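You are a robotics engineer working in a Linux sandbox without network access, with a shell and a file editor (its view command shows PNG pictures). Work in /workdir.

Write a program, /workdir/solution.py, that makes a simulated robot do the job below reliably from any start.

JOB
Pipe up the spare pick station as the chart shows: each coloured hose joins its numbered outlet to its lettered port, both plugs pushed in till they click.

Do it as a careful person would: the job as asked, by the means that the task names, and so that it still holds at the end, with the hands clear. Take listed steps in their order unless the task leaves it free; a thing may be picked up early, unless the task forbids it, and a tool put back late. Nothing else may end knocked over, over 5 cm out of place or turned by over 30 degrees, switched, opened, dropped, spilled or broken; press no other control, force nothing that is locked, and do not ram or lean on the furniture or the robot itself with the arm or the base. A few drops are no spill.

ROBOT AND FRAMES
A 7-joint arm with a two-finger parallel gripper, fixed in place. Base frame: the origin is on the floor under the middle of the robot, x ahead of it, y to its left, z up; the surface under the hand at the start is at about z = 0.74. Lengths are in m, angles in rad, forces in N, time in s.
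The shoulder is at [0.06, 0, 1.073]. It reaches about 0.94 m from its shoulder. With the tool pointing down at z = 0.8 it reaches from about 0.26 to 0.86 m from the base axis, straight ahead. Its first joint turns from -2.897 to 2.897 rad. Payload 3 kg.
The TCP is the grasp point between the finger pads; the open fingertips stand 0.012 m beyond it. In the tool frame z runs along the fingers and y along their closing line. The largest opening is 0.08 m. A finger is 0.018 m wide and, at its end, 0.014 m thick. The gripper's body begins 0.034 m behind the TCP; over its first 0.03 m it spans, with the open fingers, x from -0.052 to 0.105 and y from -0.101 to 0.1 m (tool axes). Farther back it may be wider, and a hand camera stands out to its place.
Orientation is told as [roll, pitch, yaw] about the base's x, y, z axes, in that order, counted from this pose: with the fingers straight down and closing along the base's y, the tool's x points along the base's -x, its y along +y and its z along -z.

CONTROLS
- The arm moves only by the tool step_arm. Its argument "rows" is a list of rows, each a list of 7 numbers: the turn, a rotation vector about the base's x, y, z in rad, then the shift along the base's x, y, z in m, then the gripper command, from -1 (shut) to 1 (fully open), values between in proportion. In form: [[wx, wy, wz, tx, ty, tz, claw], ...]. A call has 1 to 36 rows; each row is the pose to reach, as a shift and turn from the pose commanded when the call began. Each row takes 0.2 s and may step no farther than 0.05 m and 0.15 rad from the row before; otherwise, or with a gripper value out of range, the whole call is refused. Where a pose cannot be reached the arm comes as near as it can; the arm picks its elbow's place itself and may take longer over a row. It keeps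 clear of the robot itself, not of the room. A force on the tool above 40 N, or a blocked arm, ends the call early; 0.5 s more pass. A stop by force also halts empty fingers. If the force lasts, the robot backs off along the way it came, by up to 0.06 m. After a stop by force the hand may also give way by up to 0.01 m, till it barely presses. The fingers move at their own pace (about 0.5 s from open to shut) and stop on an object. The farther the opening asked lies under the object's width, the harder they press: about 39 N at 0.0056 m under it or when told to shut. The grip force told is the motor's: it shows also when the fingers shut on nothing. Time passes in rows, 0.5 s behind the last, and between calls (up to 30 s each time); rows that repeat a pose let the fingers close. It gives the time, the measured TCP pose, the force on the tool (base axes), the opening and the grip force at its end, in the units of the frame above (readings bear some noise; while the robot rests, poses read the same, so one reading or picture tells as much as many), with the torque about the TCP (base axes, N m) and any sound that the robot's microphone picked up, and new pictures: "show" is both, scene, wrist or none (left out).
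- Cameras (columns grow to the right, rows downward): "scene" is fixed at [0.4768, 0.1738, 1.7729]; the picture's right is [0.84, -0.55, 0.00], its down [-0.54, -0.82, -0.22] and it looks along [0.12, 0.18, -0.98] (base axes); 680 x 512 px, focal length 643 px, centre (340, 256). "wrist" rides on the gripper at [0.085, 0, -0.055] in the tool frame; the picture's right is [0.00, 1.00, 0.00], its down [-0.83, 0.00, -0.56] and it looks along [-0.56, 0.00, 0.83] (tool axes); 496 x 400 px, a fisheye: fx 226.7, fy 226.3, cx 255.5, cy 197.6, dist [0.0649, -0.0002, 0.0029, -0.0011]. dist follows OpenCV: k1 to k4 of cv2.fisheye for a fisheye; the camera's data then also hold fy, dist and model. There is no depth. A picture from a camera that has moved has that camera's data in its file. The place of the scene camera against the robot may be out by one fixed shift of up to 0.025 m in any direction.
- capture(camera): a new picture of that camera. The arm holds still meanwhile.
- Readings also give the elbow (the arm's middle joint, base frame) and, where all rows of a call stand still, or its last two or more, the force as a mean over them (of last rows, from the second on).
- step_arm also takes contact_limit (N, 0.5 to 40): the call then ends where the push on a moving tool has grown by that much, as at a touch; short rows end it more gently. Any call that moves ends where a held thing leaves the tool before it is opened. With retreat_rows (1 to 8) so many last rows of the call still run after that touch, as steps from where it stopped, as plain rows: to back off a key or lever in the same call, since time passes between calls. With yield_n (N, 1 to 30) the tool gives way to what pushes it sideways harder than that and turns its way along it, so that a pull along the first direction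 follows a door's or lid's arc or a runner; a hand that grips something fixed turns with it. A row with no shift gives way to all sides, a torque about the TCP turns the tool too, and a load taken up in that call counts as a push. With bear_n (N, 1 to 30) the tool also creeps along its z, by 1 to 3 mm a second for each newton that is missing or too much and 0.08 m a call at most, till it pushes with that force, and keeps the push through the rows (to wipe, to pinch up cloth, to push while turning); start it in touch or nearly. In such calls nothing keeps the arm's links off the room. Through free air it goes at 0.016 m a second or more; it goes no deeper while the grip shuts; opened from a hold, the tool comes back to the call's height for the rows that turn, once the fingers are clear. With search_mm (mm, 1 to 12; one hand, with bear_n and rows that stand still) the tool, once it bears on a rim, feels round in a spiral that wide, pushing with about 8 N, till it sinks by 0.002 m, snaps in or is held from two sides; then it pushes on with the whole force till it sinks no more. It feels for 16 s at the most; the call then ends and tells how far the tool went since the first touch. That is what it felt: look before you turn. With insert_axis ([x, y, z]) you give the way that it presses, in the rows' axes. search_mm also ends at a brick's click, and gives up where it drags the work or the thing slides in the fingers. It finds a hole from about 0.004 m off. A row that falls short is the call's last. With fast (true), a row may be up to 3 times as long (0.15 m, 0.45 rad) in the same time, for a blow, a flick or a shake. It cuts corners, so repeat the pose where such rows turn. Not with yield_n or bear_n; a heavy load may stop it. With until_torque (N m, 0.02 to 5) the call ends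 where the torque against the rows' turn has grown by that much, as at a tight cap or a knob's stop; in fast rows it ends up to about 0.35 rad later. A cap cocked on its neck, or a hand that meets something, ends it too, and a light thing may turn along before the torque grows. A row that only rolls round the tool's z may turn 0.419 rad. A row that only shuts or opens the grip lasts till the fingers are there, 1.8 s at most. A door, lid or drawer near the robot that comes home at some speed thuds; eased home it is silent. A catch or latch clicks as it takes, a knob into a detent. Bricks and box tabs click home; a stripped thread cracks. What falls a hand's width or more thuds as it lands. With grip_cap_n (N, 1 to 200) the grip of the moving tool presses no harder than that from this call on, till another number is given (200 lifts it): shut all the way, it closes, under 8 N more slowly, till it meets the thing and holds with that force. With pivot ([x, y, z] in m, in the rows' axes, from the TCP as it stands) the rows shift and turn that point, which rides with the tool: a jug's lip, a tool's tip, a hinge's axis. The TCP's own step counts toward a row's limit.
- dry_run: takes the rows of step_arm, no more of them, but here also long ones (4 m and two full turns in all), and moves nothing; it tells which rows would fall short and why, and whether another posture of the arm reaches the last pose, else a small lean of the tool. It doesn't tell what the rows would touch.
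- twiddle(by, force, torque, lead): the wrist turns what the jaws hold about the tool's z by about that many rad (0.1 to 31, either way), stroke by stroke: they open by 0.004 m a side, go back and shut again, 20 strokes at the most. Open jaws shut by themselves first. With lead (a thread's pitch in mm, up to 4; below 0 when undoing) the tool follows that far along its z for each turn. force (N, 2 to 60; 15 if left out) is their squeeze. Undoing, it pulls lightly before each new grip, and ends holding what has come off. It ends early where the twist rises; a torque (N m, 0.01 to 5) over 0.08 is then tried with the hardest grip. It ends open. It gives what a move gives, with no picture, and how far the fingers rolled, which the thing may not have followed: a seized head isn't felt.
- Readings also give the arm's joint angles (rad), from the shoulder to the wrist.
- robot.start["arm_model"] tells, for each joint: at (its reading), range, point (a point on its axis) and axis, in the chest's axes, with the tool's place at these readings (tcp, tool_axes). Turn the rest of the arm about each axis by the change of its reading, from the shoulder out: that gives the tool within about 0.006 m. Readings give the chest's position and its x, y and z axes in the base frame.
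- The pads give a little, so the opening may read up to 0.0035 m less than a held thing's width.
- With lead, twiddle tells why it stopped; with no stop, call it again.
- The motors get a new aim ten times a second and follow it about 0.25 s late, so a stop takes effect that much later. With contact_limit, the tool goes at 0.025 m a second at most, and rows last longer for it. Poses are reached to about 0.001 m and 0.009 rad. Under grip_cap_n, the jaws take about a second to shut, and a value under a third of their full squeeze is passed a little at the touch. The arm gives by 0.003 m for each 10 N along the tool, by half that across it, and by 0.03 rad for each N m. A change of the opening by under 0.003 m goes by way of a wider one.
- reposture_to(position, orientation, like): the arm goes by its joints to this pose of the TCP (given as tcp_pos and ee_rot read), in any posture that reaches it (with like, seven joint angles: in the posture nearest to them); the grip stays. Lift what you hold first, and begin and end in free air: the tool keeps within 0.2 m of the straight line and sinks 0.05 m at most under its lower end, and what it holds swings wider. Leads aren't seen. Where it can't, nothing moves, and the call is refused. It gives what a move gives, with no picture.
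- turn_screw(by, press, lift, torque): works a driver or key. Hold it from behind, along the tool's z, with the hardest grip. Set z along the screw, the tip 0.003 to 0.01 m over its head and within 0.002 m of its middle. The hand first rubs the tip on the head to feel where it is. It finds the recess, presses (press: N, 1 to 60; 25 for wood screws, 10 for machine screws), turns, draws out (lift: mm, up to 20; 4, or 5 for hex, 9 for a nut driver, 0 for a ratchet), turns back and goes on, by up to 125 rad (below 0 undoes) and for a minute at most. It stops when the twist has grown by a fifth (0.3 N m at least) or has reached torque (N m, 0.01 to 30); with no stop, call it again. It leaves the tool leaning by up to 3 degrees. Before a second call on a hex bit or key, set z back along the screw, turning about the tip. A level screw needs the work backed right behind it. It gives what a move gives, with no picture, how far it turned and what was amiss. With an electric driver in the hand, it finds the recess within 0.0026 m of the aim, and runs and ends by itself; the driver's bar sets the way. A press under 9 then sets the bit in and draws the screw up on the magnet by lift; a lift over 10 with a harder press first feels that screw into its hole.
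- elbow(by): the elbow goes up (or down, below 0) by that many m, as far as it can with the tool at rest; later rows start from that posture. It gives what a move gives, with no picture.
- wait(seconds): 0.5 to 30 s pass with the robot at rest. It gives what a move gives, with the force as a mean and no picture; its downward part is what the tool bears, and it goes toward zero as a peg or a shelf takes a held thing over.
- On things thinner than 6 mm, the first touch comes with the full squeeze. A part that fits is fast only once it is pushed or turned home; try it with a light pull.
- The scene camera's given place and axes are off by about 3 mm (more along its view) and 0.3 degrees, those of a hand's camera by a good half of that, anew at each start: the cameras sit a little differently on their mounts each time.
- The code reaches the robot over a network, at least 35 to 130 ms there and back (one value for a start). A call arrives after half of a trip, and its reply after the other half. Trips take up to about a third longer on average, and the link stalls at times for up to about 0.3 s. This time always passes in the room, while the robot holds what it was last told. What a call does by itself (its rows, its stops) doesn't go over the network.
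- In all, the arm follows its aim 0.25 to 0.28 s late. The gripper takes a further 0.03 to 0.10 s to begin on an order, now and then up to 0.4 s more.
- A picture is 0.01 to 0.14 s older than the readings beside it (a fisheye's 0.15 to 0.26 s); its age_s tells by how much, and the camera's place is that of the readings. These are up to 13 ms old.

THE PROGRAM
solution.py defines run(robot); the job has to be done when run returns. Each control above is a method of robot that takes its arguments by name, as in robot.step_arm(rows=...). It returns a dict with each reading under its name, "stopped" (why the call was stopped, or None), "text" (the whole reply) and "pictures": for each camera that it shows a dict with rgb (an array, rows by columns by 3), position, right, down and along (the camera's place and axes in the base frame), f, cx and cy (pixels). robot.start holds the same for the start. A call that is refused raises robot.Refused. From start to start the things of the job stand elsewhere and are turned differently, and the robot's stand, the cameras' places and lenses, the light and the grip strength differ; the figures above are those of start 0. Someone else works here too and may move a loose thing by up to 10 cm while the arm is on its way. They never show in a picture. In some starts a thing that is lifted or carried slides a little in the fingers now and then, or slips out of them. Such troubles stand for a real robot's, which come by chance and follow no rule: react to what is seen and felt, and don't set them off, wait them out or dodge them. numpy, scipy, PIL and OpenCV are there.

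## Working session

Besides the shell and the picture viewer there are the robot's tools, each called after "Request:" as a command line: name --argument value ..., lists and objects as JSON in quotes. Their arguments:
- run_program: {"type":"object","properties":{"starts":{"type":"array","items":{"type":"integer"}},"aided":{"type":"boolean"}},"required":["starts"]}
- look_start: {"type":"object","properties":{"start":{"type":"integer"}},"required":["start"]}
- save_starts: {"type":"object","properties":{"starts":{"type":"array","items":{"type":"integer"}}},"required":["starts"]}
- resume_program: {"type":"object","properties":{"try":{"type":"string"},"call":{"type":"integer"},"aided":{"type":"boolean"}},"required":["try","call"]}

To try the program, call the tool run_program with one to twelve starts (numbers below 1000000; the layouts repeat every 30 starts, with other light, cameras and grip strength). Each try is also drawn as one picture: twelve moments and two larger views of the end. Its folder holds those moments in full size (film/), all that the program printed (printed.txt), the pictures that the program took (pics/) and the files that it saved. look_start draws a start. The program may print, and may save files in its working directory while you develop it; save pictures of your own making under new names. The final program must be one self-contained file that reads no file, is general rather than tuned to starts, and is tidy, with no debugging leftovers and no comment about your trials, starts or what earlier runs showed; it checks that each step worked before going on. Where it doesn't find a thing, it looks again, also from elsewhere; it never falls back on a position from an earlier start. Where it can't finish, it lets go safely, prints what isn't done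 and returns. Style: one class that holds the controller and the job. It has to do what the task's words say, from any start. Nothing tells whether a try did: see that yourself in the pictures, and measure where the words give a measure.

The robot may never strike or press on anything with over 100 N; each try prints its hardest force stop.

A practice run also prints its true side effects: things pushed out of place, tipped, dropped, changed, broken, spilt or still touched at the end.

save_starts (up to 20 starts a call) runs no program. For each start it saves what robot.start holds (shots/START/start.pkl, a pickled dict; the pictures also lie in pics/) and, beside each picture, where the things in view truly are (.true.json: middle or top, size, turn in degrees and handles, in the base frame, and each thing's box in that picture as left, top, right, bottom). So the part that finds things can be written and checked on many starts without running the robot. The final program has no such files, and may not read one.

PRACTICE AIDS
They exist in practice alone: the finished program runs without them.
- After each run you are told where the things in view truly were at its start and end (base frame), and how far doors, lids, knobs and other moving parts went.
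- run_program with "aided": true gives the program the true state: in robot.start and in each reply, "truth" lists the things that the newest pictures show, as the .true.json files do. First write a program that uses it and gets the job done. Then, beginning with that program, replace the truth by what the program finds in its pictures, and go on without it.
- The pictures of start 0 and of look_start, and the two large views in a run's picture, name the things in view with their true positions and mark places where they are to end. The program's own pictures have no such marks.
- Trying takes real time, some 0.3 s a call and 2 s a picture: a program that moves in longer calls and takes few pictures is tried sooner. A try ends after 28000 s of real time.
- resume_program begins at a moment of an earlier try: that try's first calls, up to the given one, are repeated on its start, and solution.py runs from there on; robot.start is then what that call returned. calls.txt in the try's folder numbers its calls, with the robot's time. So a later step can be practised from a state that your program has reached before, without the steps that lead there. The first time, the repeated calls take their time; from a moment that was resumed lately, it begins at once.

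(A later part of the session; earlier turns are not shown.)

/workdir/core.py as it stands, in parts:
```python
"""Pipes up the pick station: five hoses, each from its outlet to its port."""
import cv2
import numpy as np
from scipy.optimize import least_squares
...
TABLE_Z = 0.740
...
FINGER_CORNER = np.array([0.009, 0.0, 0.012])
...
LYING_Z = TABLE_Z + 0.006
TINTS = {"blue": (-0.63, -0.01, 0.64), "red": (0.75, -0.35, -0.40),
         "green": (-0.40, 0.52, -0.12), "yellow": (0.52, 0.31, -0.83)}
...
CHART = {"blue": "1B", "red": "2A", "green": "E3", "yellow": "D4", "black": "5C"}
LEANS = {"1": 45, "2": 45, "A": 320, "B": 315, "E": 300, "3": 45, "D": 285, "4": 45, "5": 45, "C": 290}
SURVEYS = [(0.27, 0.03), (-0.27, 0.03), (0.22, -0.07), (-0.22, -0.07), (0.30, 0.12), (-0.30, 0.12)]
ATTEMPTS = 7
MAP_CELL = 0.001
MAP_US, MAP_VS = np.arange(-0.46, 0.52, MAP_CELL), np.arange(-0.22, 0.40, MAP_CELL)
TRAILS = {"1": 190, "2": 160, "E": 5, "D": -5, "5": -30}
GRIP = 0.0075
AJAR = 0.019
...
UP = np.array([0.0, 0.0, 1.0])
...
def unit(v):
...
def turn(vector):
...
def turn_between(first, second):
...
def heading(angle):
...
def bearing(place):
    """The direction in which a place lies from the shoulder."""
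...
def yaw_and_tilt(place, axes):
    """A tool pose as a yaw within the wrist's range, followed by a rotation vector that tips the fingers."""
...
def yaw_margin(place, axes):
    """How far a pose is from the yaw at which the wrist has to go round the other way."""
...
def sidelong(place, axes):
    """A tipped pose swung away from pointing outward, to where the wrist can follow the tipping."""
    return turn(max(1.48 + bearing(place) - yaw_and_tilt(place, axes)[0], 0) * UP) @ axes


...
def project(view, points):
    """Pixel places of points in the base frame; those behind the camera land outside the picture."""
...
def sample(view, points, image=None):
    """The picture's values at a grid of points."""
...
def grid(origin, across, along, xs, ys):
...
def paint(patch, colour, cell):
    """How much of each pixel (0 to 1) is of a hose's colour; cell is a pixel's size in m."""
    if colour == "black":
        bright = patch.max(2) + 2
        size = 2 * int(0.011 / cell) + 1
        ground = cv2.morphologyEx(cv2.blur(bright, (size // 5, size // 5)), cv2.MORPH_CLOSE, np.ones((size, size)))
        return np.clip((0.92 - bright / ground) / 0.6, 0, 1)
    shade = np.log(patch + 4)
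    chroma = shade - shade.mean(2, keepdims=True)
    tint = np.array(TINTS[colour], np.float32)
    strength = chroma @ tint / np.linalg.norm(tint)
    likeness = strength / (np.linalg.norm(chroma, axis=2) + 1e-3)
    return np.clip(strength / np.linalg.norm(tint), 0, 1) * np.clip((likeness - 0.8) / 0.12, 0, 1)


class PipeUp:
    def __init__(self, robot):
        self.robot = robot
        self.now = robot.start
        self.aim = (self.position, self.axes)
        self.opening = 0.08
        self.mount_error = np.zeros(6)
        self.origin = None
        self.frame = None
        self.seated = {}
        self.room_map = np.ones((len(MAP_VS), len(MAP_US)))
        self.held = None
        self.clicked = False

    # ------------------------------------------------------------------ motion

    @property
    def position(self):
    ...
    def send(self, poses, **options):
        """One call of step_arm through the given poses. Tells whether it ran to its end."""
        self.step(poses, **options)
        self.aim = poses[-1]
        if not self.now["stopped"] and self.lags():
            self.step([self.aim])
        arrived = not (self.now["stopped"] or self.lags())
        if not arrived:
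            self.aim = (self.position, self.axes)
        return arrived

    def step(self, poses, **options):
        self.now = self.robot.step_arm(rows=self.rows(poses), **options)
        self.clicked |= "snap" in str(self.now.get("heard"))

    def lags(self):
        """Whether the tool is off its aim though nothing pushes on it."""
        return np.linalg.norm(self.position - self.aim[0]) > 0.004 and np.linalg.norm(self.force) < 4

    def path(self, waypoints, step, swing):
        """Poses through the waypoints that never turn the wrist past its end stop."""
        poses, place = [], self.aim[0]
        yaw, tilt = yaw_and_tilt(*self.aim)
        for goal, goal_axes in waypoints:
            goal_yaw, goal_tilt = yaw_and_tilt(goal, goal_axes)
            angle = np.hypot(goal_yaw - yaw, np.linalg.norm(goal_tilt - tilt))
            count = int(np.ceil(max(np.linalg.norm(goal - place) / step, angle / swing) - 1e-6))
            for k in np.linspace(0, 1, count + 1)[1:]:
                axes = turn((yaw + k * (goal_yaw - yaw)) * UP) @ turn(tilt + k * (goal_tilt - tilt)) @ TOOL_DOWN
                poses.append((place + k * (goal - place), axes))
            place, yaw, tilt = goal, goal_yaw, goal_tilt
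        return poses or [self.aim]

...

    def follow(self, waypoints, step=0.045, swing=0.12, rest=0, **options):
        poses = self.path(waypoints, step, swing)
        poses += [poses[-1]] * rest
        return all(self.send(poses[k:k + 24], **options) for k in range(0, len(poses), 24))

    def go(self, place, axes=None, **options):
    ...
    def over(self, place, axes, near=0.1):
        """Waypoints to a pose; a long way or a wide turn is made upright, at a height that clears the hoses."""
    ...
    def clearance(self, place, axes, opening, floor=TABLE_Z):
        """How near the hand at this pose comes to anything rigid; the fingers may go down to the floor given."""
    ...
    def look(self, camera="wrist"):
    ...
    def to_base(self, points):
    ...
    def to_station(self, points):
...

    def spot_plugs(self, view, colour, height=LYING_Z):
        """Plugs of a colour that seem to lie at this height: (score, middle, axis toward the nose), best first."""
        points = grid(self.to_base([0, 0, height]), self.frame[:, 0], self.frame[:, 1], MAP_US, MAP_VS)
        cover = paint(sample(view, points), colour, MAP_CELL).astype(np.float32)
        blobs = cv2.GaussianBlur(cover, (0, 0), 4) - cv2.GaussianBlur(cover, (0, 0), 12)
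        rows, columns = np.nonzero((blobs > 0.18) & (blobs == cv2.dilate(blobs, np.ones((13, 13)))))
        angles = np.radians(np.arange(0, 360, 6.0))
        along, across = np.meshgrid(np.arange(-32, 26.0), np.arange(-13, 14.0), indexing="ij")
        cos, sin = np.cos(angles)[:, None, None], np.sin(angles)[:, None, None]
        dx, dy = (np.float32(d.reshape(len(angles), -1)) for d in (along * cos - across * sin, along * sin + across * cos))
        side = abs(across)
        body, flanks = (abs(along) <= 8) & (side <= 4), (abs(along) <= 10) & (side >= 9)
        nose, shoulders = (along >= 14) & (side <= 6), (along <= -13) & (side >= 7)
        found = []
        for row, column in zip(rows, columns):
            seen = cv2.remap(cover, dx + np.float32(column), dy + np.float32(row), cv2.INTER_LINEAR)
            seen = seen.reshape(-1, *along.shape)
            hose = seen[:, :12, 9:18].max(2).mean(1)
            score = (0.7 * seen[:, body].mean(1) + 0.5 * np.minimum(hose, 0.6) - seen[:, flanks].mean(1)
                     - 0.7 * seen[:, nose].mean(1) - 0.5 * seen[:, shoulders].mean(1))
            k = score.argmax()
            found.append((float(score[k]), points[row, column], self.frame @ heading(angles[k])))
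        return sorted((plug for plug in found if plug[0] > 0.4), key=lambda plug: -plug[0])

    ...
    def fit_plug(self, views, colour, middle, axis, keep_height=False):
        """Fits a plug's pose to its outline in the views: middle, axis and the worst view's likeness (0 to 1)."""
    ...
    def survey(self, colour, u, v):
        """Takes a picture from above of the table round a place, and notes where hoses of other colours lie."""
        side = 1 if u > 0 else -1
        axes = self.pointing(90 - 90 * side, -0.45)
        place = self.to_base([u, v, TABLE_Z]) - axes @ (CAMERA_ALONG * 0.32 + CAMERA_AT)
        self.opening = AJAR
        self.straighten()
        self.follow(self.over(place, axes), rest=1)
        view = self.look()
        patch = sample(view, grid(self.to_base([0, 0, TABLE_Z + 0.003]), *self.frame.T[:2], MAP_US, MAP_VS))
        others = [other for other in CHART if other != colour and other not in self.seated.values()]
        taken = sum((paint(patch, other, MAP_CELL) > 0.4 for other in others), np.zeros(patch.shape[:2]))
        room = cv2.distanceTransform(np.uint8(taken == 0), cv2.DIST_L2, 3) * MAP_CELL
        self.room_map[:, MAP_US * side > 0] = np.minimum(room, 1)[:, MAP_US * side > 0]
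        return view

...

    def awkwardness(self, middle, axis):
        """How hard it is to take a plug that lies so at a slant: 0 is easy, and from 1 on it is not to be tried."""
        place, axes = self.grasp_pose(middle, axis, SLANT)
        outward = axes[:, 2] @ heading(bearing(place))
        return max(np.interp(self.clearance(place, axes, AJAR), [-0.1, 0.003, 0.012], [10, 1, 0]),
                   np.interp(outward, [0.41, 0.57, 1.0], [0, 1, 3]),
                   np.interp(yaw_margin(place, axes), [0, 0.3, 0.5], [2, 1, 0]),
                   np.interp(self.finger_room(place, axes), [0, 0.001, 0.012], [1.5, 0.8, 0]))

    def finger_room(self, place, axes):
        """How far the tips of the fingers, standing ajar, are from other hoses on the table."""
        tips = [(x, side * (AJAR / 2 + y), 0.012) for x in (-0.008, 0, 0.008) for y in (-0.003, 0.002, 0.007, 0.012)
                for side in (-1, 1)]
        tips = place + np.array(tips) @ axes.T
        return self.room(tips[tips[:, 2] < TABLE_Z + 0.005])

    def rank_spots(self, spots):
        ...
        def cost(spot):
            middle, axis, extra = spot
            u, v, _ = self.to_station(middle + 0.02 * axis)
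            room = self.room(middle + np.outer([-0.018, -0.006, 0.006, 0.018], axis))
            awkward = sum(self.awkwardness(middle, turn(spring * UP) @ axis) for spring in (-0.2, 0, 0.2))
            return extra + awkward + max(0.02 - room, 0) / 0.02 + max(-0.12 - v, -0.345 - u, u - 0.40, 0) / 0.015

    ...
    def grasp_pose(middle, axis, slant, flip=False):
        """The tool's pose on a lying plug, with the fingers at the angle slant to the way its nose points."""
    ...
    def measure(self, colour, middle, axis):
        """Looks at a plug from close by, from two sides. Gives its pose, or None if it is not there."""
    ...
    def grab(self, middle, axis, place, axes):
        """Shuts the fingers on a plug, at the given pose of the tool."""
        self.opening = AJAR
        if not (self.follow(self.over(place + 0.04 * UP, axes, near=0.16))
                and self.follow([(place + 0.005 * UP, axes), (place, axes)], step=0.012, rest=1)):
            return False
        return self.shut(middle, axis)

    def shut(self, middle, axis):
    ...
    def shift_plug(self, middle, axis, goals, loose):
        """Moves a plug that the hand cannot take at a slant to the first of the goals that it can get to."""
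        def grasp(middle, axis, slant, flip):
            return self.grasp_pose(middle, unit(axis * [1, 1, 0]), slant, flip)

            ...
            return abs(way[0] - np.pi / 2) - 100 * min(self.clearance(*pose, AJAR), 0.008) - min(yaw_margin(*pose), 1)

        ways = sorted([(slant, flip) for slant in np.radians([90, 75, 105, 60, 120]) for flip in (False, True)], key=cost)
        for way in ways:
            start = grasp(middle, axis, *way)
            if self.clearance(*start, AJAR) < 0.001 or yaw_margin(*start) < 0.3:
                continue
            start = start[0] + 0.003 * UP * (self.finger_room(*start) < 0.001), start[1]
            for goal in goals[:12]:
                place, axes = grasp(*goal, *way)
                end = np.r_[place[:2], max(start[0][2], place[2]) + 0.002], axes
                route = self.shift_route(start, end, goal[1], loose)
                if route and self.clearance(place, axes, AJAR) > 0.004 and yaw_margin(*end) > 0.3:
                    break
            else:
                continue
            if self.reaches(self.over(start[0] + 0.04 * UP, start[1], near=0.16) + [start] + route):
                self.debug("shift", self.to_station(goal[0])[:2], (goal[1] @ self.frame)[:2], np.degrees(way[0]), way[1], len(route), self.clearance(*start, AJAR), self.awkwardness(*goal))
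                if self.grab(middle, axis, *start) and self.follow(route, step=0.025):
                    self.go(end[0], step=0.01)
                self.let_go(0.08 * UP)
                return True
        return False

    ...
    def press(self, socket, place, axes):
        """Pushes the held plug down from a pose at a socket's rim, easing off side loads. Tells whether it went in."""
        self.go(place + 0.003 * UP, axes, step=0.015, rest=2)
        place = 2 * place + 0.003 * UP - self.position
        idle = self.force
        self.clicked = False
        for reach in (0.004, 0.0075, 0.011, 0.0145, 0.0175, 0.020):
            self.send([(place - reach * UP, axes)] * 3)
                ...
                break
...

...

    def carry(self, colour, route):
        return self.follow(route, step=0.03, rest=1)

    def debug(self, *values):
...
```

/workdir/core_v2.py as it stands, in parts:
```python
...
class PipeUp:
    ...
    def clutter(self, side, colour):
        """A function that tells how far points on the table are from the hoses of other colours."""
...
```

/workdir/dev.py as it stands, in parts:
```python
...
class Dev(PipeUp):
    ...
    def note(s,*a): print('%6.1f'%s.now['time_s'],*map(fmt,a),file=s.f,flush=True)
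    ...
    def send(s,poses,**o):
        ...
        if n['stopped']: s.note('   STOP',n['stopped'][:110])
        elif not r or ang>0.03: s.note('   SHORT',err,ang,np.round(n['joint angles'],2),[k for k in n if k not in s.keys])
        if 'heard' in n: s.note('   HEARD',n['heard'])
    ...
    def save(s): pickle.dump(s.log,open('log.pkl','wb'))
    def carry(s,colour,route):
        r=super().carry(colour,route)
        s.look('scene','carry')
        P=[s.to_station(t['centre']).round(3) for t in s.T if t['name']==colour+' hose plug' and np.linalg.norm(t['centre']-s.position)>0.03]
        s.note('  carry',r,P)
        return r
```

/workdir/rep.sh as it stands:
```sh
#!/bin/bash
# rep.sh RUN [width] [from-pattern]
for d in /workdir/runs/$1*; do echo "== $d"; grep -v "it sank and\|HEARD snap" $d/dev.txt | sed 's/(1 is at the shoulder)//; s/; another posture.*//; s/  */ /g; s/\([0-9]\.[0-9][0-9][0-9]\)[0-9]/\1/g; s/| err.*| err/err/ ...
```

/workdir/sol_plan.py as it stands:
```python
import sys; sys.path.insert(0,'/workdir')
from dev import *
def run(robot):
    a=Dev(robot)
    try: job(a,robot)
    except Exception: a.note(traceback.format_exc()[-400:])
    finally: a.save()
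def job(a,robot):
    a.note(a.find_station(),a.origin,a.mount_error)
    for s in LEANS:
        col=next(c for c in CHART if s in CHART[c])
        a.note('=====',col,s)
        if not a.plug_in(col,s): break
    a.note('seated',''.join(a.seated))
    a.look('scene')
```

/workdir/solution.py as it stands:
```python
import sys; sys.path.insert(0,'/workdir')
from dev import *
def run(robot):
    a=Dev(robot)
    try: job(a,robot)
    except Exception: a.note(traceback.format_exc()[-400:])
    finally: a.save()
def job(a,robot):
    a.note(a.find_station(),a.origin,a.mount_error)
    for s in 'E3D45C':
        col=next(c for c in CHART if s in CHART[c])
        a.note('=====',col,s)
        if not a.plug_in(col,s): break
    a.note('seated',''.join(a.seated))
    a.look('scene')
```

View /workdir/v/b.png

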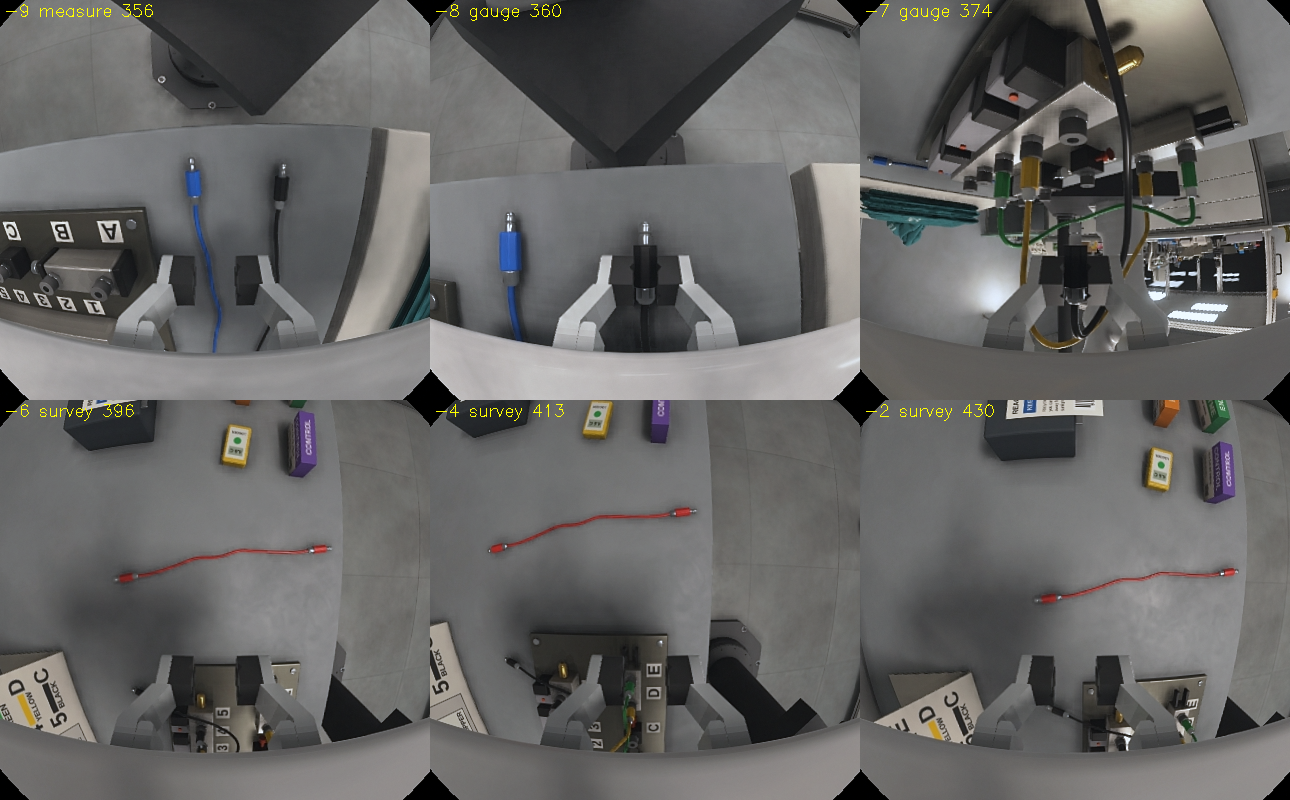

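```bash
cd /workdir
cat kin.py; python - <<'E'
import pickle
s=pickle.load(open('/workdir/shots/0/start.pkl','rb'))
m=s['arm_model']
print(m if not isinstance(m,dict) else {k:v for k,v in m.items() if k!='joints'})
for j in m.get('joints',[]): print(j)
E
```

```text
import numpy as np,pickle
from lib0 import *
class Kin:
    def __init__(s,start):
        m=start['arm_model']; c=np.array(start['chest position'])
        s.at=np.array(m['at']); s.lim=np.array(m['range']); s.pt=np.array(m['point'])+c; s.ax=np.array([unit(a) for a in m['axis']])
        s.tcp=np.array(m['tcp'])+c; s.tR=Rot.from_matrix(np.array(m['tool_axes']).T).as_matrix()
    def fk(s,q):
        Rs=Rot.from_rotvec(s.ax*(q-s.at)[:,None]).as_matrix()
        R=np.eye(3); t=np.zeros(3); A=np.empty((7,3)); P=np.empty((7,3))
        for i in range(7):
            A[i]=R@s.ax[i]; P[i]=R@s.pt[i]+t
            t=t+R@(s.pt[i]-Rs[i]@s.pt[i]); R=R@Rs[i]
        p=R@s.tcp+t
        return p,R@s.tR,np.vstack([np.cross(A,p-P).T,A.T]),P
    def ik(s,p,R,q,margin=0.05,it=60):
        q=np.array(q,float); lo=s.lim[:,0]+margin; hi=s.lim[:,1]-margin; lo[3]=0.35
        for k in range(it):
            pp,RR,J,_=s.fk(q); e=np.r_[p-pp,0.3*Rot.from_matrix(R@RR.T).as_rotvec()]; J[3:]*=0.3
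            if np.linalg.norm(e)<5e-4: return q
            free=np.ones(7,bool)
            for _ in range(3):
                Jf=J*free; dq=Jf.T@np.linalg.solve(Jf@Jf.T+1e-4*np.eye(6),e)
                bad=((q<=lo)&(dq<0))|((q>=hi)&(dq>0))
                if not bad.any(): break
                free&=~bad
            q=np.clip(q+dq*min(1,0.4/(abs(dq).max()+1e-9)),lo,hi)
        return None
    def solve(s,p,R):
        hd=np.arctan2(p[1],p[0]-0.06); sols=[]
        for q3 in (0,0.7,-0.7):
            for q7 in (-2.6,-0.8,1.2):
                q=s.ik(p,R,[hd-q3*0.8,0.5,q3,1.8,0,0.9,q7],it=30)
                if q is not None: sols.append(q)
        return min(sols,key=lambda q:abs(q[2])+0.3*abs(q[4])) if sols else None
{'at': [0.8779, -0.2892, 0.00401, 2.37086, 0.00122, 1.05994, 0.88122], 'range': [[-2.86234, 2.86234], [-1.72788, 1.72788], [-2.86234, 2.86234], [0.10472, 3.03687], [-2.86234, 2.86234], [-0.57596, 3.12414], [-3.64774, 2.07694]], 'point': [[0.06, 0.0, 0.0], [0.06, 0.0, 0.0], [0.0024, -0.0694, 0.3029], [0.0527, -0.0083, 0.3264], [0.2914, 0.2813, 0.2106], [0.2914, 0.2813, 0.2106], [0.3474, 0.3492, 0.1036]], 'axis': [[0.0, 0.0, 1.0], [-0.7694, 0.6388, 0.0], [-0.1822, -0.2195, 0.9585], [-0.7718, 0.6358, -0.0011], [0.5551, 0.673, -0.4889], [-0.7715, 0.6363, -0.0001], [0.0, -0.0001, -1.0]], 'slides': [False, False, False, False, False, False, False], 'tcp': [0.3474, 0.3492, 0.0036], 'tool_axes': [[-1.0, 0.0, 0.0], [0.0, 1.0, -0.0001], [0.0, -0.0001, -1.0]]}
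```

```bash
cd /workdir && python - <<'E'
s=open('core.py').read()
s=s.replace('''    return turn(max(1.48 + bearing(place) - yaw_and_tilt(place, axes)[0], 0) * UP) @ axes''','''    yaw = yaw_and_tilt(place, axes)[0] - bearing(place)
    return turn(np.sign(yaw) * max(1.48 - abs(yaw), 0) * UP) @ axes''')
a=s.index('        patch = sample(view, grid(self.to_base([0, 0, TABLE_Z + 0.003])'); b=s.index('    def awkwardness(')
s=s[:a]+'''        taken = sum((self.table_map(view, other, TABLE_Z + 0.003) > 0.4 for other in CHART
                     if other != colour and other not in self.seated.values()), np.zeros(ON_TABLE.shape))
        fresh = (abs(MAP_US - u - 0.05 * side) < 0.16) & (abs(MAP_VS - v) < 0.25)[:, None]
        self.clutter[fresh] = (ON_TABLE & (taken > 0))[fresh]
        plugs = cv2.morphologyEx(self.clutter, cv2.MORPH_OPEN, cv2.getStructuringElement(cv2.MORPH_ELLIPSE, (9, 9)))
        self.room_maps = [np.minimum(cv2.distanceTransform(1 - things, cv2.DIST_L2, 3) * MAP_CELL, 1)
                          for things in (self.clutter, plugs)]
        return view

    def room(self, points):
        """How near points on the table come to the hoses of other colours, and how near to their plugs."""
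        columns, rows = np.rint((self.to_station(points)[:, :2] - [MAP_US[0], MAP_VS[0]]) / MAP_CELL).astype(int).T
        cells = np.clip(rows, 0, len(MAP_VS) - 1), np.clip(columns, 0, len(MAP_US) - 1)
        return [room_map[cells].min(initial=1.0) for room_map in self.room_maps]

    def loose_plugs(self, colour, side):
        """Yields the loose plugs of a colour as (middle, axis), looking from one place after the other."""
        tried = []
        for u, v in SURVEYS:
            view = self.survey(colour, u * side, v)
            plugs = []
            for _, middle, axis in self.spot_plugs(view, colour)[:6]:
                middle, axis, likeness = self.fit_plug([view], colour, middle, axis, keep_height=True)
                if likeness > 0.8 and all(np.linalg.norm(middle - other) > 0.015 for other in tried):
                    plugs.append((middle, axis))
            self.debug("plugs", colour, u * side, v, [(self.to_station(m)[:2], (a @ self.frame)[:2]) for m, a in plugs])
            for plug in sorted(plugs, key=lambda plug: (min(self.awkwardness(*plug), 1), self.to_station(plug[0])[1])):
                plug = self.measure(colour, *plug)
                if plug is not None:
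                    tried.append(plug[0])
                    yield plug

'''+s[b:]
s=s.replace('''        outward = axes[:, 2] @ heading(bearing(place))
''','''        outward = axes[:, 2] @ heading(bearing(place))
        from_hoses, from_plugs = self.finger_room(place, axes)
''')
s=s.replace('''                   np.interp(self.finger_room(place, axes), [0, 0.001, 0.012], [1.5, 0.8, 0]))''','''                   np.interp(from_hoses, [0, 0.001, 0.012], [1.5, 0.8, 0]),
                   np.interp(from_plugs, [0, 0.005, 0.02], [2, 1, 0]))''')
s=s.replace('''            room = self.room(middle + np.outer([-0.018, -0.006, 0.006, 0.018], axis))
''','''            from_hoses, from_plugs = self.room(middle + np.outer([-0.018, -0.006, 0.006, 0.018], axis))
            crowded = max(0.02 - from_hoses, 0) / 0.02 + max(0.05 - from_plugs, 0) / 0.02
''')
s=s.replace("extra + awkward + max(0.02 - room, 0) / 0.02 + max(","extra + awkward + crowded + max(")
s=s.replace('''"""How far the tips of the fingers, standing ajar, are from other hoses on the table."""''','''"""How far the tips of the fingers, standing ajar, are from other hoses and from their plugs."""''')
s=s.replace("return self.room(tips[tips[:, 2] < TABLE_Z + 0.005])","return self.room(tips[tips[:, 2] < TABLE_Z + 0.005])[0], self.room(tips[tips[:, 2] < TABLE_Z + 0.013])[1]")
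s=s.replace('''        self.room_map = np.ones((len(MAP_VS), len(MAP_US)))
''','''        self.clutter = np.zeros(ON_TABLE.shape, np.uint8)
        self.room_maps = [np.ones(ON_TABLE.shape)] * 2
''')
s=s.replace('''TRAILS = {"1": 190''','''ON_TABLE = ((MAP_US > -0.365) & (MAP_US < 0.43) & (MAP_VS > -0.16)[:, None]
            & ((abs(MAP_US) > 0.17) | (abs(MAP_VS) > 0.11)[:, None]))
TRAILS = {"1": 190''')
s=s.replace('''    def spot_plugs(self, view, colour, height=LYING_Z):
        """Plugs of a colour that seem to lie at this height: (score, middle, axis toward the nose), best first."""
        points = grid(self.to_base([0, 0, height]), self.frame[:, 0], self.frame[:, 1], MAP_US, MAP_VS)
        cover = paint(sample(view, points), colour, MAP_CELL).astype(np.float32)
''','''    def table_map(self, view, colour, height):
        """Where a colour is seen on a level plane, leaving out the part of the picture that the fingers are in."""
        points = grid(self.to_base([0, 0, height]), self.frame[:, 0], self.frame[:, 1], MAP_US, MAP_VS)
        place, axes = view["tool"]
        clear = project(view, points)[..., 1] < project(view, place + axes @ FINGER_CORNER)[1] - 5
        return np.float32(paint(sample(view, points), colour, MAP_CELL) * clear)

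    def spot_plugs(self, view, colour):
        """Plugs of a colour that seem to lie on the table: (score, middle, axis toward the nose), best first."""
        cover = self.table_map(view, colour, LYING_Z)
''')
s=s.replace("np.nonzero((blobs > 0.18) & (blobs ==","np.nonzero(ON_TABLE & (blobs > 0.18) & (blobs ==")
s=s.replace("found.append((float(score[k]), points[row, column], self.frame @ heading(angles[k])))","middle = self.to_base([MAP_US[column], MAP_VS[row], LYING_Z])\n            found.append((float(score[k]), middle, self.frame @ heading(angles[k])))")
s=s.replace("SURVEYS = [(0.27, 0.03), (-0.27, 0.03), (0.22, -0.07), (-0.22, -0.07), (0.30, 0.12), (-0.30, 0.12)]","SURVEYS = [(0.24, 0.03), (-0.24, 0.03), (0.10, 0.13), (0.20, -0.08), (-0.20, -0.08), (-0.10, 0.13)]")
s=s.replace('"E": 300, "3": 45, "D": 285','"E": 205, "3": 45, "D": 200')
a=s.index('        def grasp(middle, axis, slant, flip):'); b=s.index('            for goal in goals[:12]:')
s=s[:a]+'''        def grasp(middle, axis, slant, flip, skew, along):
            place, axes = self.grasp_pose(middle + along * axis, turn(skew * UP) @ unit(axis * [1, 1, 0]), slant, flip)
            return place, axes

        def cost(way):
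            pose = grasp(middle, axis, *way)
            gap = min(self.clearance(*pose, AJAR), self.finger_room(*pose)[1] - 0.001)
            if gap < 0.001 or yaw_margin(*pose) < 0.3:
                return np.inf
            failures = sum(np.linalg.norm(pose[0] - place) < 0.015 and np.linalg.norm(pose[1] - axes) < 0.3
                           for place, axes in self.failed_grasps)
            return (abs(way[0] - np.pi / 2) + abs(way[2]) + 30 * abs(way[3]) + failures
                    - 100 * min(gap, 0.008) - min(yaw_margin(*pose), 1))

        ways = itertools.product(np.radians([90, 75, 105, 60, 120]), (False, True), (0, -0.25, 0.25), (0, -0.007, 0.007))
        for _, way in sorted(entry for entry in ((cost(way), way) for way in ways) if entry[0] < np.inf)[:30]:
            start = grasp(middle, axis, *way)
            start = start[0] + 0.003 * UP * (self.finger_room(*start)[0] < 0.001), start[1]
'''+s[b:]
s=s.replace("np.degrees(way[0]), way[1], len(route)","np.degrees(way[0]), way[1:], len(route)")
s=s.replace('import cv2\n','import itertools\n\nimport cv2\n')
s=s.replace('''        self.clicked = False

    # ---''','''        self.clicked = False
        self.failed_grasps = []

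    # ---''')
s=s.replace('''        if not (self.follow(self.over(place + 0.04 * UP, axes, near=0.16))
                and self.follow([(place + 0.005 * UP, axes), (place, axes)], step=0.012, rest=1)):
            return False
        return self.shut(middle, axis)
''','''        if (self.follow(self.over(place + 0.04 * UP, axes, near=0.16))
                and self.follow([(place + 0.005 * UP, axes), (place, axes)], step=0.012, rest=1)
                and self.position[2] < place[2] + 0.004 and self.shut(middle, axis)):
            return True
        self.failed_grasps.append((place, axes))
        return False
''')
open('core.py','w').write(s)
d=open('dev.py').read()
d=d.replace("[k for k in n if k not in s.keys])","''); print(n['text'],file=s.g)")
a=d.index('    def carry(')
d=d[:a]+'''    def carry(s,colour,route):
        P=[]
        parts=[route[:3],route[3:4],[((route[3][0]+route[4][0])/2,turn(turn_between(route[3][1],route[4][1])/2)@route[3][1])],route[4:5],route[5:]] if colour=='black' and colour not in s.seated.values() else [route]
        for part in parts:
            r=super().carry(colour,part)
            s.look('scene','carry')
            P+=[(s.to_station(s.position).round(3) if len(parts)>1 else '',[s.to_station(t['centre']).round(3) for t in s.T if t['name']==colour+' hose plug' and np.linalg.norm(t['centre']-s.position)>0.03])]
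            if not r: break
        s.note('  carry',r,*P)
        return r
'''
open('dev.py','w').write(d)
E
cat > t_sv.py <<'E'
from dev import *
import glob,time
class R: pass
for run,st in (('025_start8',8),('025_start12',12),('024_start21',21)):
    r=R(); r.start=pickle.load(open('shots/%d/start.pkl'%st,'rb')); a=PipeUp(r)
    L=pickle.load(open('runs/%s/log.pkl'%run,'rb')); a.origin,a.frame=L[-1]['origin'],L[-1]['frame']
    for v in [p for p in L if p['tag'].startswith('survey')][:2]:
        v['rgb']=np.float32(v['rgb']); t=time.time()
        print(run,[(c,a.to_station(m)[:2].round(3).tolist(),round(a.fit_plug([v],c,m,ax,True)[2],2)) for c in CHART for _,m,ax in a.spot_plugs(v,c)[:6]],round(time.time()-t,1))
E
python t_sv.py; cp sol_plan.py solution.py
```

```text
025_start8 [('red', [0.296, 0.157], 0.96), ('red', [0.337, -0.124], 0.96), ('red', [0.32, 0.06], 0.45), ('red', [0.331, -0.002], 0.46), ('red', [0.322, 0.034], 0.46), ('red', [0.305, 0.103], 0.48), ('yellow', [0.196, -0.114], 0.94), ('yellow', [0.2, 0.024], 0.48)] 1.0
025_start8 [('blue', [-0.217, 0.156], 0.96), ('blue', [-0.21, -0.129], 0.96), ('blue', [-0.216, 0.116], 0.47), ('green', [-0.307, 0.191], 0.95), ('green', [-0.336, -0.09], 0.96), ('green', [-0.331, 0.034], 0.49), ('green', [-0.332, -0.059], 0.51), ('green', [-0.309, 0.161], 0.53), ('green', [-0.314, 0.135], 0.48), ('black', [-0.27, 0.165], 0.94), ('black', [-0.283, -0.12], 0.81), ('black', [-0.286, 0.051], 0.4), ('black', [-0.284, 0.019], 0.38), ('black', [-0.297, 0.195], 0.61), ('black', [-0.273, 0.115], 0.44)] 1.1
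025_start12 [('red', [0.328, 0.246], 0.95), ('red', [0.253, -0.026], 0.95), ('red', [0.296, 0.087], 0.47), ('red', [0.31, 0.142], 0.45), ('red', [0.317, 0.206], 0.5), ('red', [0.298, 0.106], 0.47), ('yellow', [0.2, -0.08], 0.93), ('yellow', [0.195, 0.203], 0.93), ('black', [0.188, 0.342], 0.55), ('black', [0.194, 0.315], 0.54)] 0.9
025_start12 [('blue', [-0.228, 0.162], 0.96), ('blue', [-0.226, -0.122], 0.95), ('green', [-0.326, 0.246], 0.93), ('green', [-0.296, -0.036], 0.96), ('black', [-0.278, 0.178], 0.93), ('black', [-0.258, -0.109], 0.88), ('black', [-0.276, 0.03], 0.45), ('black', [-0.279, 0.095], 0.49), ('black', [-0.275, 0.131], 0.49), ('black', [-0.261, -0.061], 0.49)] 0.9
024_start21 [('blue', [-0.196, 0.18], 0.96), ('blue', [-0.191, -0.104], 0.97), ('blue', [-0.207, 0.056], 0.52), ('blue', [-0.2, 0.094], 0.53), ('blue', [-0.194, 0.147], 0.47), ('green', [-0.214, 0.272], 0.94), ('green', [-0.21, 0.086], 0.5), ('green', [-0.211, 0.237], 0.54), ('green', [-0.197, 0.049], 0.52), ('green', [-0.214, 0.134], 0.45), ('green', [-0.217, 0.147], 0.49), ('black', [-0.243, -0.024], 0.93), ('black', [-0.253, 0.261], 0.95), ('black', [-0.257, 0.122], 0.49), ('black', [-0.257, 0.081], 0.48), ('black', [-0.26, 0.154], 0.44), ('black', [-0.246, 0.027], 0.47)] 1.3
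024_start21 [('blue', [-0.192, 0.162], 0.96), ('blue', [-0.261, -0.106], 0.97), ('blue', [-0.255, 0.052], 0.5), ('blue', [-0.228, 0.091], 0.52), ('green', [-0.214, 0.27], 0.94), ('green', [-0.22, 0.09], 0.49), ('green', [-0.225, 0.147], 0.51), ('green', [-0.191, -0.006], 0.96), ('green', [-0.221, 0.117], 0.51), ('green', [-0.214, 0.239], 0.51), ('black', [-0.254, 0.261], 0.95), ('black', [-0.243, -0.023], 0.9), ('black', [-0.257, 0.113], 0.49), ('black', [-0.25, 0.039], 0.58), ('black', [-0.255, 0.07], 0.59), ('black', [-0.26, 0.137], 0.46)] 1.2
```

```bash
cd /workdir && sed -i 's/if likeness > 0.8 and all(/if likeness > 0.72 and all(/' core.py
```

```text
(no output)
```

Request:
run_program --starts '[8,12,0,3]' --aided true

```text
start 8: the program ran to its end; ended at 422 s after 288 calls; force stops 0; side effects: green hose b is still touched; picture: runs/026_start8/film.png
truly, at the start (base frame, m): blue air hose middle [0.334, 0.316, 0.743]; blue hose plug middle [0.436, 0.415, 0.746], turned -44.0 degrees; blue hose plug middle [0.24, 0.211, 0.746], turned -44.0 degrees; red air hose middle [0.716, -0.065, 0.743]; red hose plug middle [0.796, 0.051, 0.746], turned -37.0 degrees; red hose plug middle [0.627, -0.176, 0.746], turned -37.0 degrees; green air hose middle [0.284, 0.419, 0.743]; green hose plug middle [0.397, 0.504, 0.746], turned -51.0 degrees; green hose plug middle [0.177, 0.326, 0.746], turned -51.0 degrees; yellow air hose middle [0.63, 0.035, 0.743]; yellow hose plug middle [0.721, 0.144, 0.746], turned -41.0 degrees; yellow hose plug middle [0.533, -0.068, 0.746], turned -41.0 degrees; black air hose middle [0.295, 0.366, 0.743]; black hose plug middle [0.403, 0.458, 0.746], turned -47.0 degrees; black hose plug middle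 [0.194, 0.267, 0.746], turned -48.0 degrees
truly, at the end (base frame, m): blue air hose middle [0.392, 0.225, 0.86]; red air hose middle [0.409, 0.225, 0.875]; green air hose middle [0.582, 0.031, 0.824]; green hose plug middle [0.641, -0.054, 0.748], turned -57.0 degrees; green hose plug middle [0.519, 0.037, 0.851], turned -3.0 degrees; yellow air hose middle [0.63, 0.035, 0.743]; yellow hose plug middle [0.721, 0.144, 0.746], turned -41.0 degrees; yellow hose plug middle [0.533, -0.068, 0.746], turned -41.0 degrees; black air hose middle [0.304, 0.371, 0.743]; black hose plug middle [0.403, 0.472, 0.746], turned -36.0 degrees; control box middle [0.753, -0.258, 0.765], turned -48.0 degrees; temperature logger middle [0.817, -0.194, 0.749], turned 35.0 degrees; piping chart middle [0.694, 0.431, 0.873], turned -37.0 degrees

start 12: the program ran to its end; ended at 476 s after 266 calls; force stops 0; side effects: none; picture: runs/026_start12/film.png
truly, at the start (base frame, m): blue air hose middle [0.255, 0.399, 0.743]; blue hose plug middle [0.358, 0.497, 0.746], turned -44.0 degrees; blue hose plug middle [0.159, 0.295, 0.746], turned -45.0 degrees; red air hose middle [0.69, 0.089, 0.743]; red hose plug middle [0.811, 0.163, 0.746], turned -61.0 degrees; red hose plug middle [0.564, 0.024, 0.746], turned -61.0 degrees; green air hose middle [0.255, 0.517, 0.743]; green hose plug middle [0.348, 0.624, 0.746], turned -39.0 degrees; green hose plug middle [0.169, 0.404, 0.746], turned -39.0 degrees; yellow air hose middle [0.591, 0.123, 0.743]; yellow hose plug middle [0.685, 0.229, 0.746], turned -44.0 degrees; yellow hose plug middle [0.49, 0.024, 0.746], turned -44.0 degrees; black air hose middle [0.237, 0.439, 0.743]; black hose plug middle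 [0.333, 0.543, 0.746], turned -41.0 degrees; black hose plug middle [0.148, 0.329, 0.746], turned -41.0 degrees; piping chart middle [0.67, 0.463, 0.873], turned -44.0 degrees
truly, at the end (base frame, m): blue air hose middle [0.333, 0.292, 0.87]; blue hose plug middle [0.317, 0.24, 0.806], turned -133.0 degrees; blue hose plug middle [0.384, 0.313, 0.808], turned 113.0 degrees; red air hose middle [0.339, 0.304, 0.87]; red hose plug middle [0.278, 0.278, 0.806], turned -148.0 degrees; red hose plug middle [0.412, 0.285, 0.809], turned 110.0 degrees; green air hose middle [0.262, 0.513, 0.743]; green hose plug middle [0.348, 0.625, 0.746], turned -36.0 degrees; green hose plug middle [0.181, 0.397, 0.746], turned -38.0 degrees; yellow air hose middle [0.591, 0.123, 0.743]; yellow hose plug middle [0.685, 0.229, 0.746], turned -44.0 degrees; yellow hose plug middle [0.49, 0.024, 0.746], turned -44.0 degrees; black air hose middle [0.235, 0.44, 0.743]; black hose plug middle [0.333, 0.543, 0.746], turned -40.0 degrees; black hose plug middle [0.147, 0.329, 0.746], turned -38.0 degrees; piping chart middle [0.67, 0.463, 0.873], turned -44.0 degrees

start 0: the program ran to its end; ended at 540 s after 343 calls; force stops 0; side effects: none; picture: runs/026_start0/film.png
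truly, at the start (base frame, m): blue air hose middle [0.406, 0.483, 0.745]; blue hose plug middle [0.499, 0.589, 0.746], turned -42.0 degrees; blue hose plug middle [0.332, 0.363, 0.746], turned -29.0 degrees; red air hose middle [0.821, 0.116, 0.743]; red hose plug middle [0.902, 0.232, 0.746], turned -37.0 degrees; red hose plug middle [0.733, 0.005, 0.746], turned -37.0 degrees; green air hose middle [0.384, 0.62, 0.743]; green hose plug middle [0.488, 0.716, 0.746], turned -45.0 degrees; green hose plug middle [0.287, 0.517, 0.746], turned -45.0 degrees; yellow air hose middle [0.749, 0.232, 0.743]; yellow hose plug middle [0.816, 0.357, 0.746], turned -30.0 degrees; yellow hose plug middle [0.673, 0.112, 0.746], turned -30.0 degrees; black air hose middle [0.459, 0.516, 0.743]; black hose plug middle [0.593, 0.562, 0.746], turned -67.0 degrees; black hose plug middle [0.326, 0.466, 0.746], turned -71.0 degrees
truly, at the end (base frame, m): blue air hose middle [0.497, 0.399, 0.855]; blue hose plug middle [0.493, 0.344, 0.806], turned -116.0 degrees; blue hose plug middle [0.56, 0.419, 0.808], turned 112.0 degrees; red air hose middle [0.521, 0.4, 0.876]; red hose plug middle [0.454, 0.384, 0.806], turned -140.0 degrees; red hose plug middle [0.589, 0.391, 0.808], turned 112.0 degrees; green air hose middle [0.707, 0.172, 0.801]; green hose plug middle [0.788, 0.078, 0.748], turned -118.0 degrees; green hose plug middle [0.625, 0.214, 0.802], turned -87.0 degrees; yellow air hose middle [0.749, 0.232, 0.743]; yellow hose plug middle [0.816, 0.357, 0.746], turned -30.0 degrees; yellow hose plug middle [0.673, 0.112, 0.746], turned -30.0 degrees; black air hose middle [0.461, 0.509, 0.743]; black hose plug middle [0.592, 0.562, 0.746], turned -59.0 degrees; black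 hose plug middle [0.326, 0.466, 0.746], turned -76.0 degrees; piping chart middle [0.773, 0.636, 0.873], turned -45.0 degrees

start 3: the program ran to its end; ended at 226 s after 127 calls; force stops 0; side effects: none; picture: runs/026_start3/film.png
truly, at the start (base frame, m): blue air hose middle [0.372, 0.508, 0.743]; blue hose plug middle [0.479, 0.601, 0.746], turned -47.0 degrees; blue hose plug middle [0.271, 0.409, 0.746], turned -47.0 degrees; red air hose middle [0.744, 0.153, 0.743]; red hose plug middle [0.829, 0.267, 0.746], turned -39.0 degrees; red hose plug middle [0.651, 0.046, 0.746], turned -39.0 degrees; green air hose middle [0.428, 0.66, 0.743]; green hose plug middle [0.543, 0.742, 0.746], turned -53.0 degrees; green hose plug middle [0.319, 0.57, 0.746], turned -53.0 degrees; yellow air hose middle [0.702, 0.197, 0.743]; yellow hose plug middle [0.789, 0.309, 0.746], turned -40.0 degrees; yellow hose plug middle [0.608, 0.092, 0.746], turned -40.0 degrees; black air hose middle [0.421, 0.581, 0.743]; black hose plug middle [0.54, 0.658, 0.746], turned -55.0 degrees; black hose plug middle [0.307, 0.497, 0.746], turned -55.0 degrees
truly, at the end (base frame, m): blue air hose middle [0.413, 0.444, 0.807]; blue hose plug middle [0.371, 0.545, 0.752], turned 26.0 degrees; blue hose plug middle [0.49, 0.419, 0.808], turned 113.0 degrees; red air hose middle [0.465, 0.464, 0.813]; red hose plug middle [0.429, 0.576, 0.748], turned 16.0 degrees; red hose plug middle [0.518, 0.391, 0.808], turned 113.0 degrees; green air hose middle [0.442, 0.643, 0.743]; green hose plug middle [0.35, 0.536, 0.746], turned -42.0 degrees; yellow air hose middle [0.702, 0.197, 0.743]; yellow hose plug middle [0.789, 0.309, 0.746], turned -40.0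 degrees; yellow hose plug middle [0.608, 0.092, 0.746], turned -40.0 degrees; black air hose middle [0.429, 0.565, 0.743]; black hose plug middle [0.307, 0.494, 0.746], turned -68.0 degrees; piping chart middle [0.799, 0.534, 0.873], turned -55.0 degrees
```

```bash
cd /workdir; cat > brief.sh <<'E'
#!/bin/bash
./rep.sh $1 ${2:-140} "${3:-.}" | grep -v "^ *[0-9.]* \(pull\|lean\|gauge\|insert\|shove\)\|()$\|press.*snap$" | grep -v "measure.*lk .9[3-9]" | sed 's/^ *\([0-9]*\)\.[0-9] /\1 /'
E
chmod +x brief.sh; ./brief.sh 026_start8 140 "green E"; grep -A12 -m1 "time_s\|fell short\|short" runs/026_start8/calls_dev.txt | cut -c1-300 | head -20; ./brief.sh 026_start12 140 "green E";  ./brief.sh 026_start0 140 "green 3"; ./brief.sh 026_start3 140 "red 2"
```

```text
== /workdir/runs/026_start8
286 ===== green E
300 plugs green -.240 .030 (([-.306 .191] [.088 .996]) ([-.335 -.087] [-.111 -.994]))
308 gap -.013 2.457
308 shift [-.245 . ] [-. -1.] 90.000 (False 0 0) 3 .012 .182
338 plugs green -.240 .030 (([-.305 .272] [-.243 .97 ]) ([-.246 -.001] [ .08 -.997]))
346 SHORT .004 .003 [ .35 .17 .43 2.5 -.13 .75 .04] 
346 gap .010 .534
352 dry 13 row 13 (row 13: joint 6 at its end ; short by .053 m and .0 rad
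352 dry 13 row 13 (row 13: joint 6 at its end ; short by .01 m and .0 rad
352 dry 13 row 12, 13 (row 12: joint 6 at its end ; short by .002 m and .07 rad
352 dry 14 row 13, 14 (row 13: joint 6 at its end ; short by .004 m and .175 rad
352 dry 14 row 13, 14 (row 13: joint 6 at its end ; short by .005 m and .244 rad
352 dry 14 row 13, 14 (row 13: joint 6 at its end ; short by .007 m and .349 rad
358 SHORT .007 .003 [ .31 -.53 -.04 2.31 -.02 1.37 -.87] 
358 carry False ( ([-.049 -.002 .963]))
367 SHORT .005 .003 [ .72 1.07 -.8 2.14 -.08 -.45 -2.08] 
370 SHORT .004 .000 [ .75 .94 -.85 2.21 -.14 -.4 -2.1 ] 
377 plugs green .240 .030 (([.311 .01 ] [ .867 -.497]))
380 gap .010 1.500
380 shift [ .305 -.04 ] [ .574 -.819] 90.000 (False 0 0) 3 .037 .182
396 plugs green .240 .030 (([ .304 -.04 ] [ .589 -.808]))
402 gap .010 .831
420 carry True ( ([ .268 -.031 .752]))
422 SHORT .034 .005 [ 1.38 .65 -1.06 2.84 .05 -.57 .87] 
422 , in step
 self.now = self.robot.step_arm(rows=self.rows(poses), **options)
 ~~~~~~~~~~~~~~~~~~~^^^^^^^^^^^^^^^^^^^^^^^^^^^^^^^^^^
 ~~~~~~~~~~~~^^
Refused: row 1 steps farther than a row can; nothing moved

time_s: 171.2
tcp_pos: [0.2727, 0.2872, 0.8448]
ee_rot: [0.0, 0.26, -0.972]
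ft_force: [0.6, 0.1, -0.2]
mean force: [0.07, 0.17, 0.3]
torque: [0.0, -0.01, 0.02]
gripper_width: 0.0193
grasp_force: 0.0
joint angles: [0.667, -0.028, 0.302, 2.84, 0.838, 0.34, 1.143]
elbow: [0.0987, 0.062, 1.3918]
joints allow a turn about the tool's z of: [0.873, -4.712]
chest position: [0.0001, 0.0, 1.0731]
chest axes: [[1.0, 0.0, 0.0], [0.0, 1.0, 0.0], [0.0, 0.0, 1.0]]
== /workdir/runs/026_start12
417 ===== green E
429 plugs green -.240 .030 (([-.326 .243] [-.159 .987]) ([-.282 -.033] [ .096 -.995]))
436 gap .005 2.000
448 gap -.024 3.437
475 seated 12AB
== /workdir/runs/026_start0
417 ===== green 3
428 plugs green .240 .030 (([ .295 -.083] [ .708 -.706]))
435 gap .034 2.000
435 shift [ .317 -.017] [.988 .156] 60.000 (False -.250 .007) 3 .033 .697
448 plugs green .240 .030 (([ .319 -.015] [ .982 -.189]))
452 gap .033 1.618
452 shift [ .313 -.104] [ .966 -.259] 90.000 (False 0 .007) 3 .020 .196
465 plugs green .240 .030 (([ .313 -.105] [ .863 -.505]))
471 gap .035 2.000
471 shift [ .319 -.032] [.996 .087] 75.000 (False -.250 .007) 3 .041 .518
485 plugs green .240 .030 (([ .321 -.031] [ .982 -.191]))
488 SHORT .004 .003 [-.09 .66 .21 1.76 -.58 .68 -1.64] 
490 gap .034 1.427
490 shift [ .313 -.104] [ .966 -.259] 90.000 (False 0 .007) 3 .019 .196
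493 SHORT .005 .006 [-.16 .96 .35 1.37 -.37 .88 -1.84] 
498 plugs green .240 .030 (([ .321 -.03 ] [ .984 -.18 ]))
502 gap .034 2.000
539 seated 12ABE
== /workdir/runs/026_start3
86 ===== red 2
106 plugs red .240 .030 (([.267 .179] [-.112 .994]) ([ .297 -.099] [ .111 -.994]))
113 gap .010 .564
132 carry True ( ())
146 ===== red A
155 plugs red -.240 .030 (([-.212 .106] [-.591 .807]))
159 gap .013 1.927
159 shift [-.237 .122] [-.94 .342] 90.000 (True 0 0) 3 .022 1.262
182 plugs red -.240 .030 (([-.233 .119] [-.83 .558]))
187 gap .031 2.000
225 seated 12
```

```bash
cd /workdir
python - <<'E'
s=open('core.py').read()
s=s.replace('''    yaw = yaw_and_tilt(place, axes)[0] - bearing(place)
    return turn(np.sign(yaw) * max(1.48 - abs(yaw), 0) * UP) @ axes''','''    return turn(max(1.48 + bearing(place) - yaw_and_tilt(place, axes)[0], 0) * UP) @ axes''')
s=s.replace('"E": 205, "3": 45, "D": 200, "4": 45','"D": 285, "E": 300, "3": 45, "4": 45')
s=s.replace('"E": 5, "D": -5, "5": -30','"D": 15, "E": -5, "5": -30')
a=s.index('        self.step(poses, **options)\n        self.aim = poses[-1]'); b=s.index('    def path(')
s=s[:a]+'''        self.step(poses, **options)
        self.aim = poses[-1]
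        free = np.linalg.norm(self.force) < 2.5
        if free and not self.now["stopped"] and np.linalg.norm(self.position - self.aim[0]) > 0.002:
            self.step([self.aim])
        arrived = not self.now["stopped"] and not (free and np.linalg.norm(self.position - self.aim[0]) > 0.015)
        if free or self.now["stopped"]:
            self.aim = (self.position, self.axes)
        return arrived

    def step(self, poses, **options):
        self.now = self.robot.step_arm(rows=self.rows(poses), **options)
        self.clicked |= "snap" in str(self.now.get("heard"))

'''+s[b:]
s=s.replace("def follow(self, waypoints, step=0.045, swing=0.12, rest=0, **options):","def follow(self, waypoints, step=0.034, swing=0.11, rest=0, **options):")
s=s.replace('''        self.go(place + 0.003 * UP, axes, step=0.015, rest=2)
        place = 2 * place + 0.003 * UP - self.position
''','''        if not self.go(place + 0.003 * UP, axes, step=0.015, rest=2):
            return False
''')
s=s.replace('''        return np.clip((0.92 - bright / ground) / 0.6, 0, 1)
''','''        grey = np.clip((0.55 - (bright - patch.min(2)) / (bright + 20)) / 0.2, 0, 1)
        return np.clip((0.92 - bright / ground) / 0.6, 0, 1) * grey
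''')
a=s.index('        taken = sum((self.table_map('); b=s.index('        fresh = (abs(MAP_US')
s=s[:a]+'''        hoses = {name: np.uint8(self.table_map(view, name, TABLE_Z + 0.003) > 0.4) for name in CHART}
        hoses["black"] &= 1 - cv2.dilate(sum(hoses[name] for name in TINTS).clip(0, 1), np.ones((11, 11)))
        taken = sum((hoses[name] for name in CHART if name != colour and name not in self.seated.values()), 0 * hoses[colour])
'''+s[b:]
s=s.replace('''        grey = np.clip((0.55 - (bright - patch.min(2)) / (bright + 20)) / 0.2, 0, 1)
        return np.clip((0.92 - bright / ground) / 0.6, 0, 1) * grey
''','''        return np.clip((0.92 - bright / ground) / 0.6, 0, 1)
''')
open('core.py','w').write(s)
E
cat > t_cl.py <<'E'
from dev import *
class R: pass
ims=[]
for run,st,k,col in (('026_start0',0,-6,'green'),('026_start12',12,-5,'green'),('026_start3',3,-6,'red'),('026_start8',8,0,'blue')):
    r=R(); r.start=pickle.load(open('shots/%d/start.pkl'%st,'rb')); a=PipeUp(r)
    L=pickle.load(open('runs/%s/log.pkl'%run,'rb')); a.origin,a.frame=L[-1]['origin'],L[-1]['frame']
    v=[p for p in L if p['tag'].startswith('survey')][k]; v['rgb']=np.float32(v['rgb']); a.seated=v['seated']
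    a.straighten=a.follow=lambda *x,**k:0; a.look=lambda: v
    u=np.sign(a.to_station(v['position'])[0])*.24
    a.survey(col,u,.03)
    im=sample(v,grid(a.to_base([0,0,TABLE_Z+.003]),*a.frame.T[:2],MAP_US,MAP_VS)).clip(0,255).astype(np.uint8)
    im[a.clutter>0]=(255,0,255); im[a.room_maps[1]==0]=(255,255,255)
    ims.append(im[::-1,(580 if u>0 else 0):][:,:380,::-1])
cv2.imwrite('v/a.png',cv2.resize(np.hstack(ims),None,fx=.8,fy=.8,interpolation=cv2.INTER_AREA))
E
python t_cl.py
```

```text
(no output)
```

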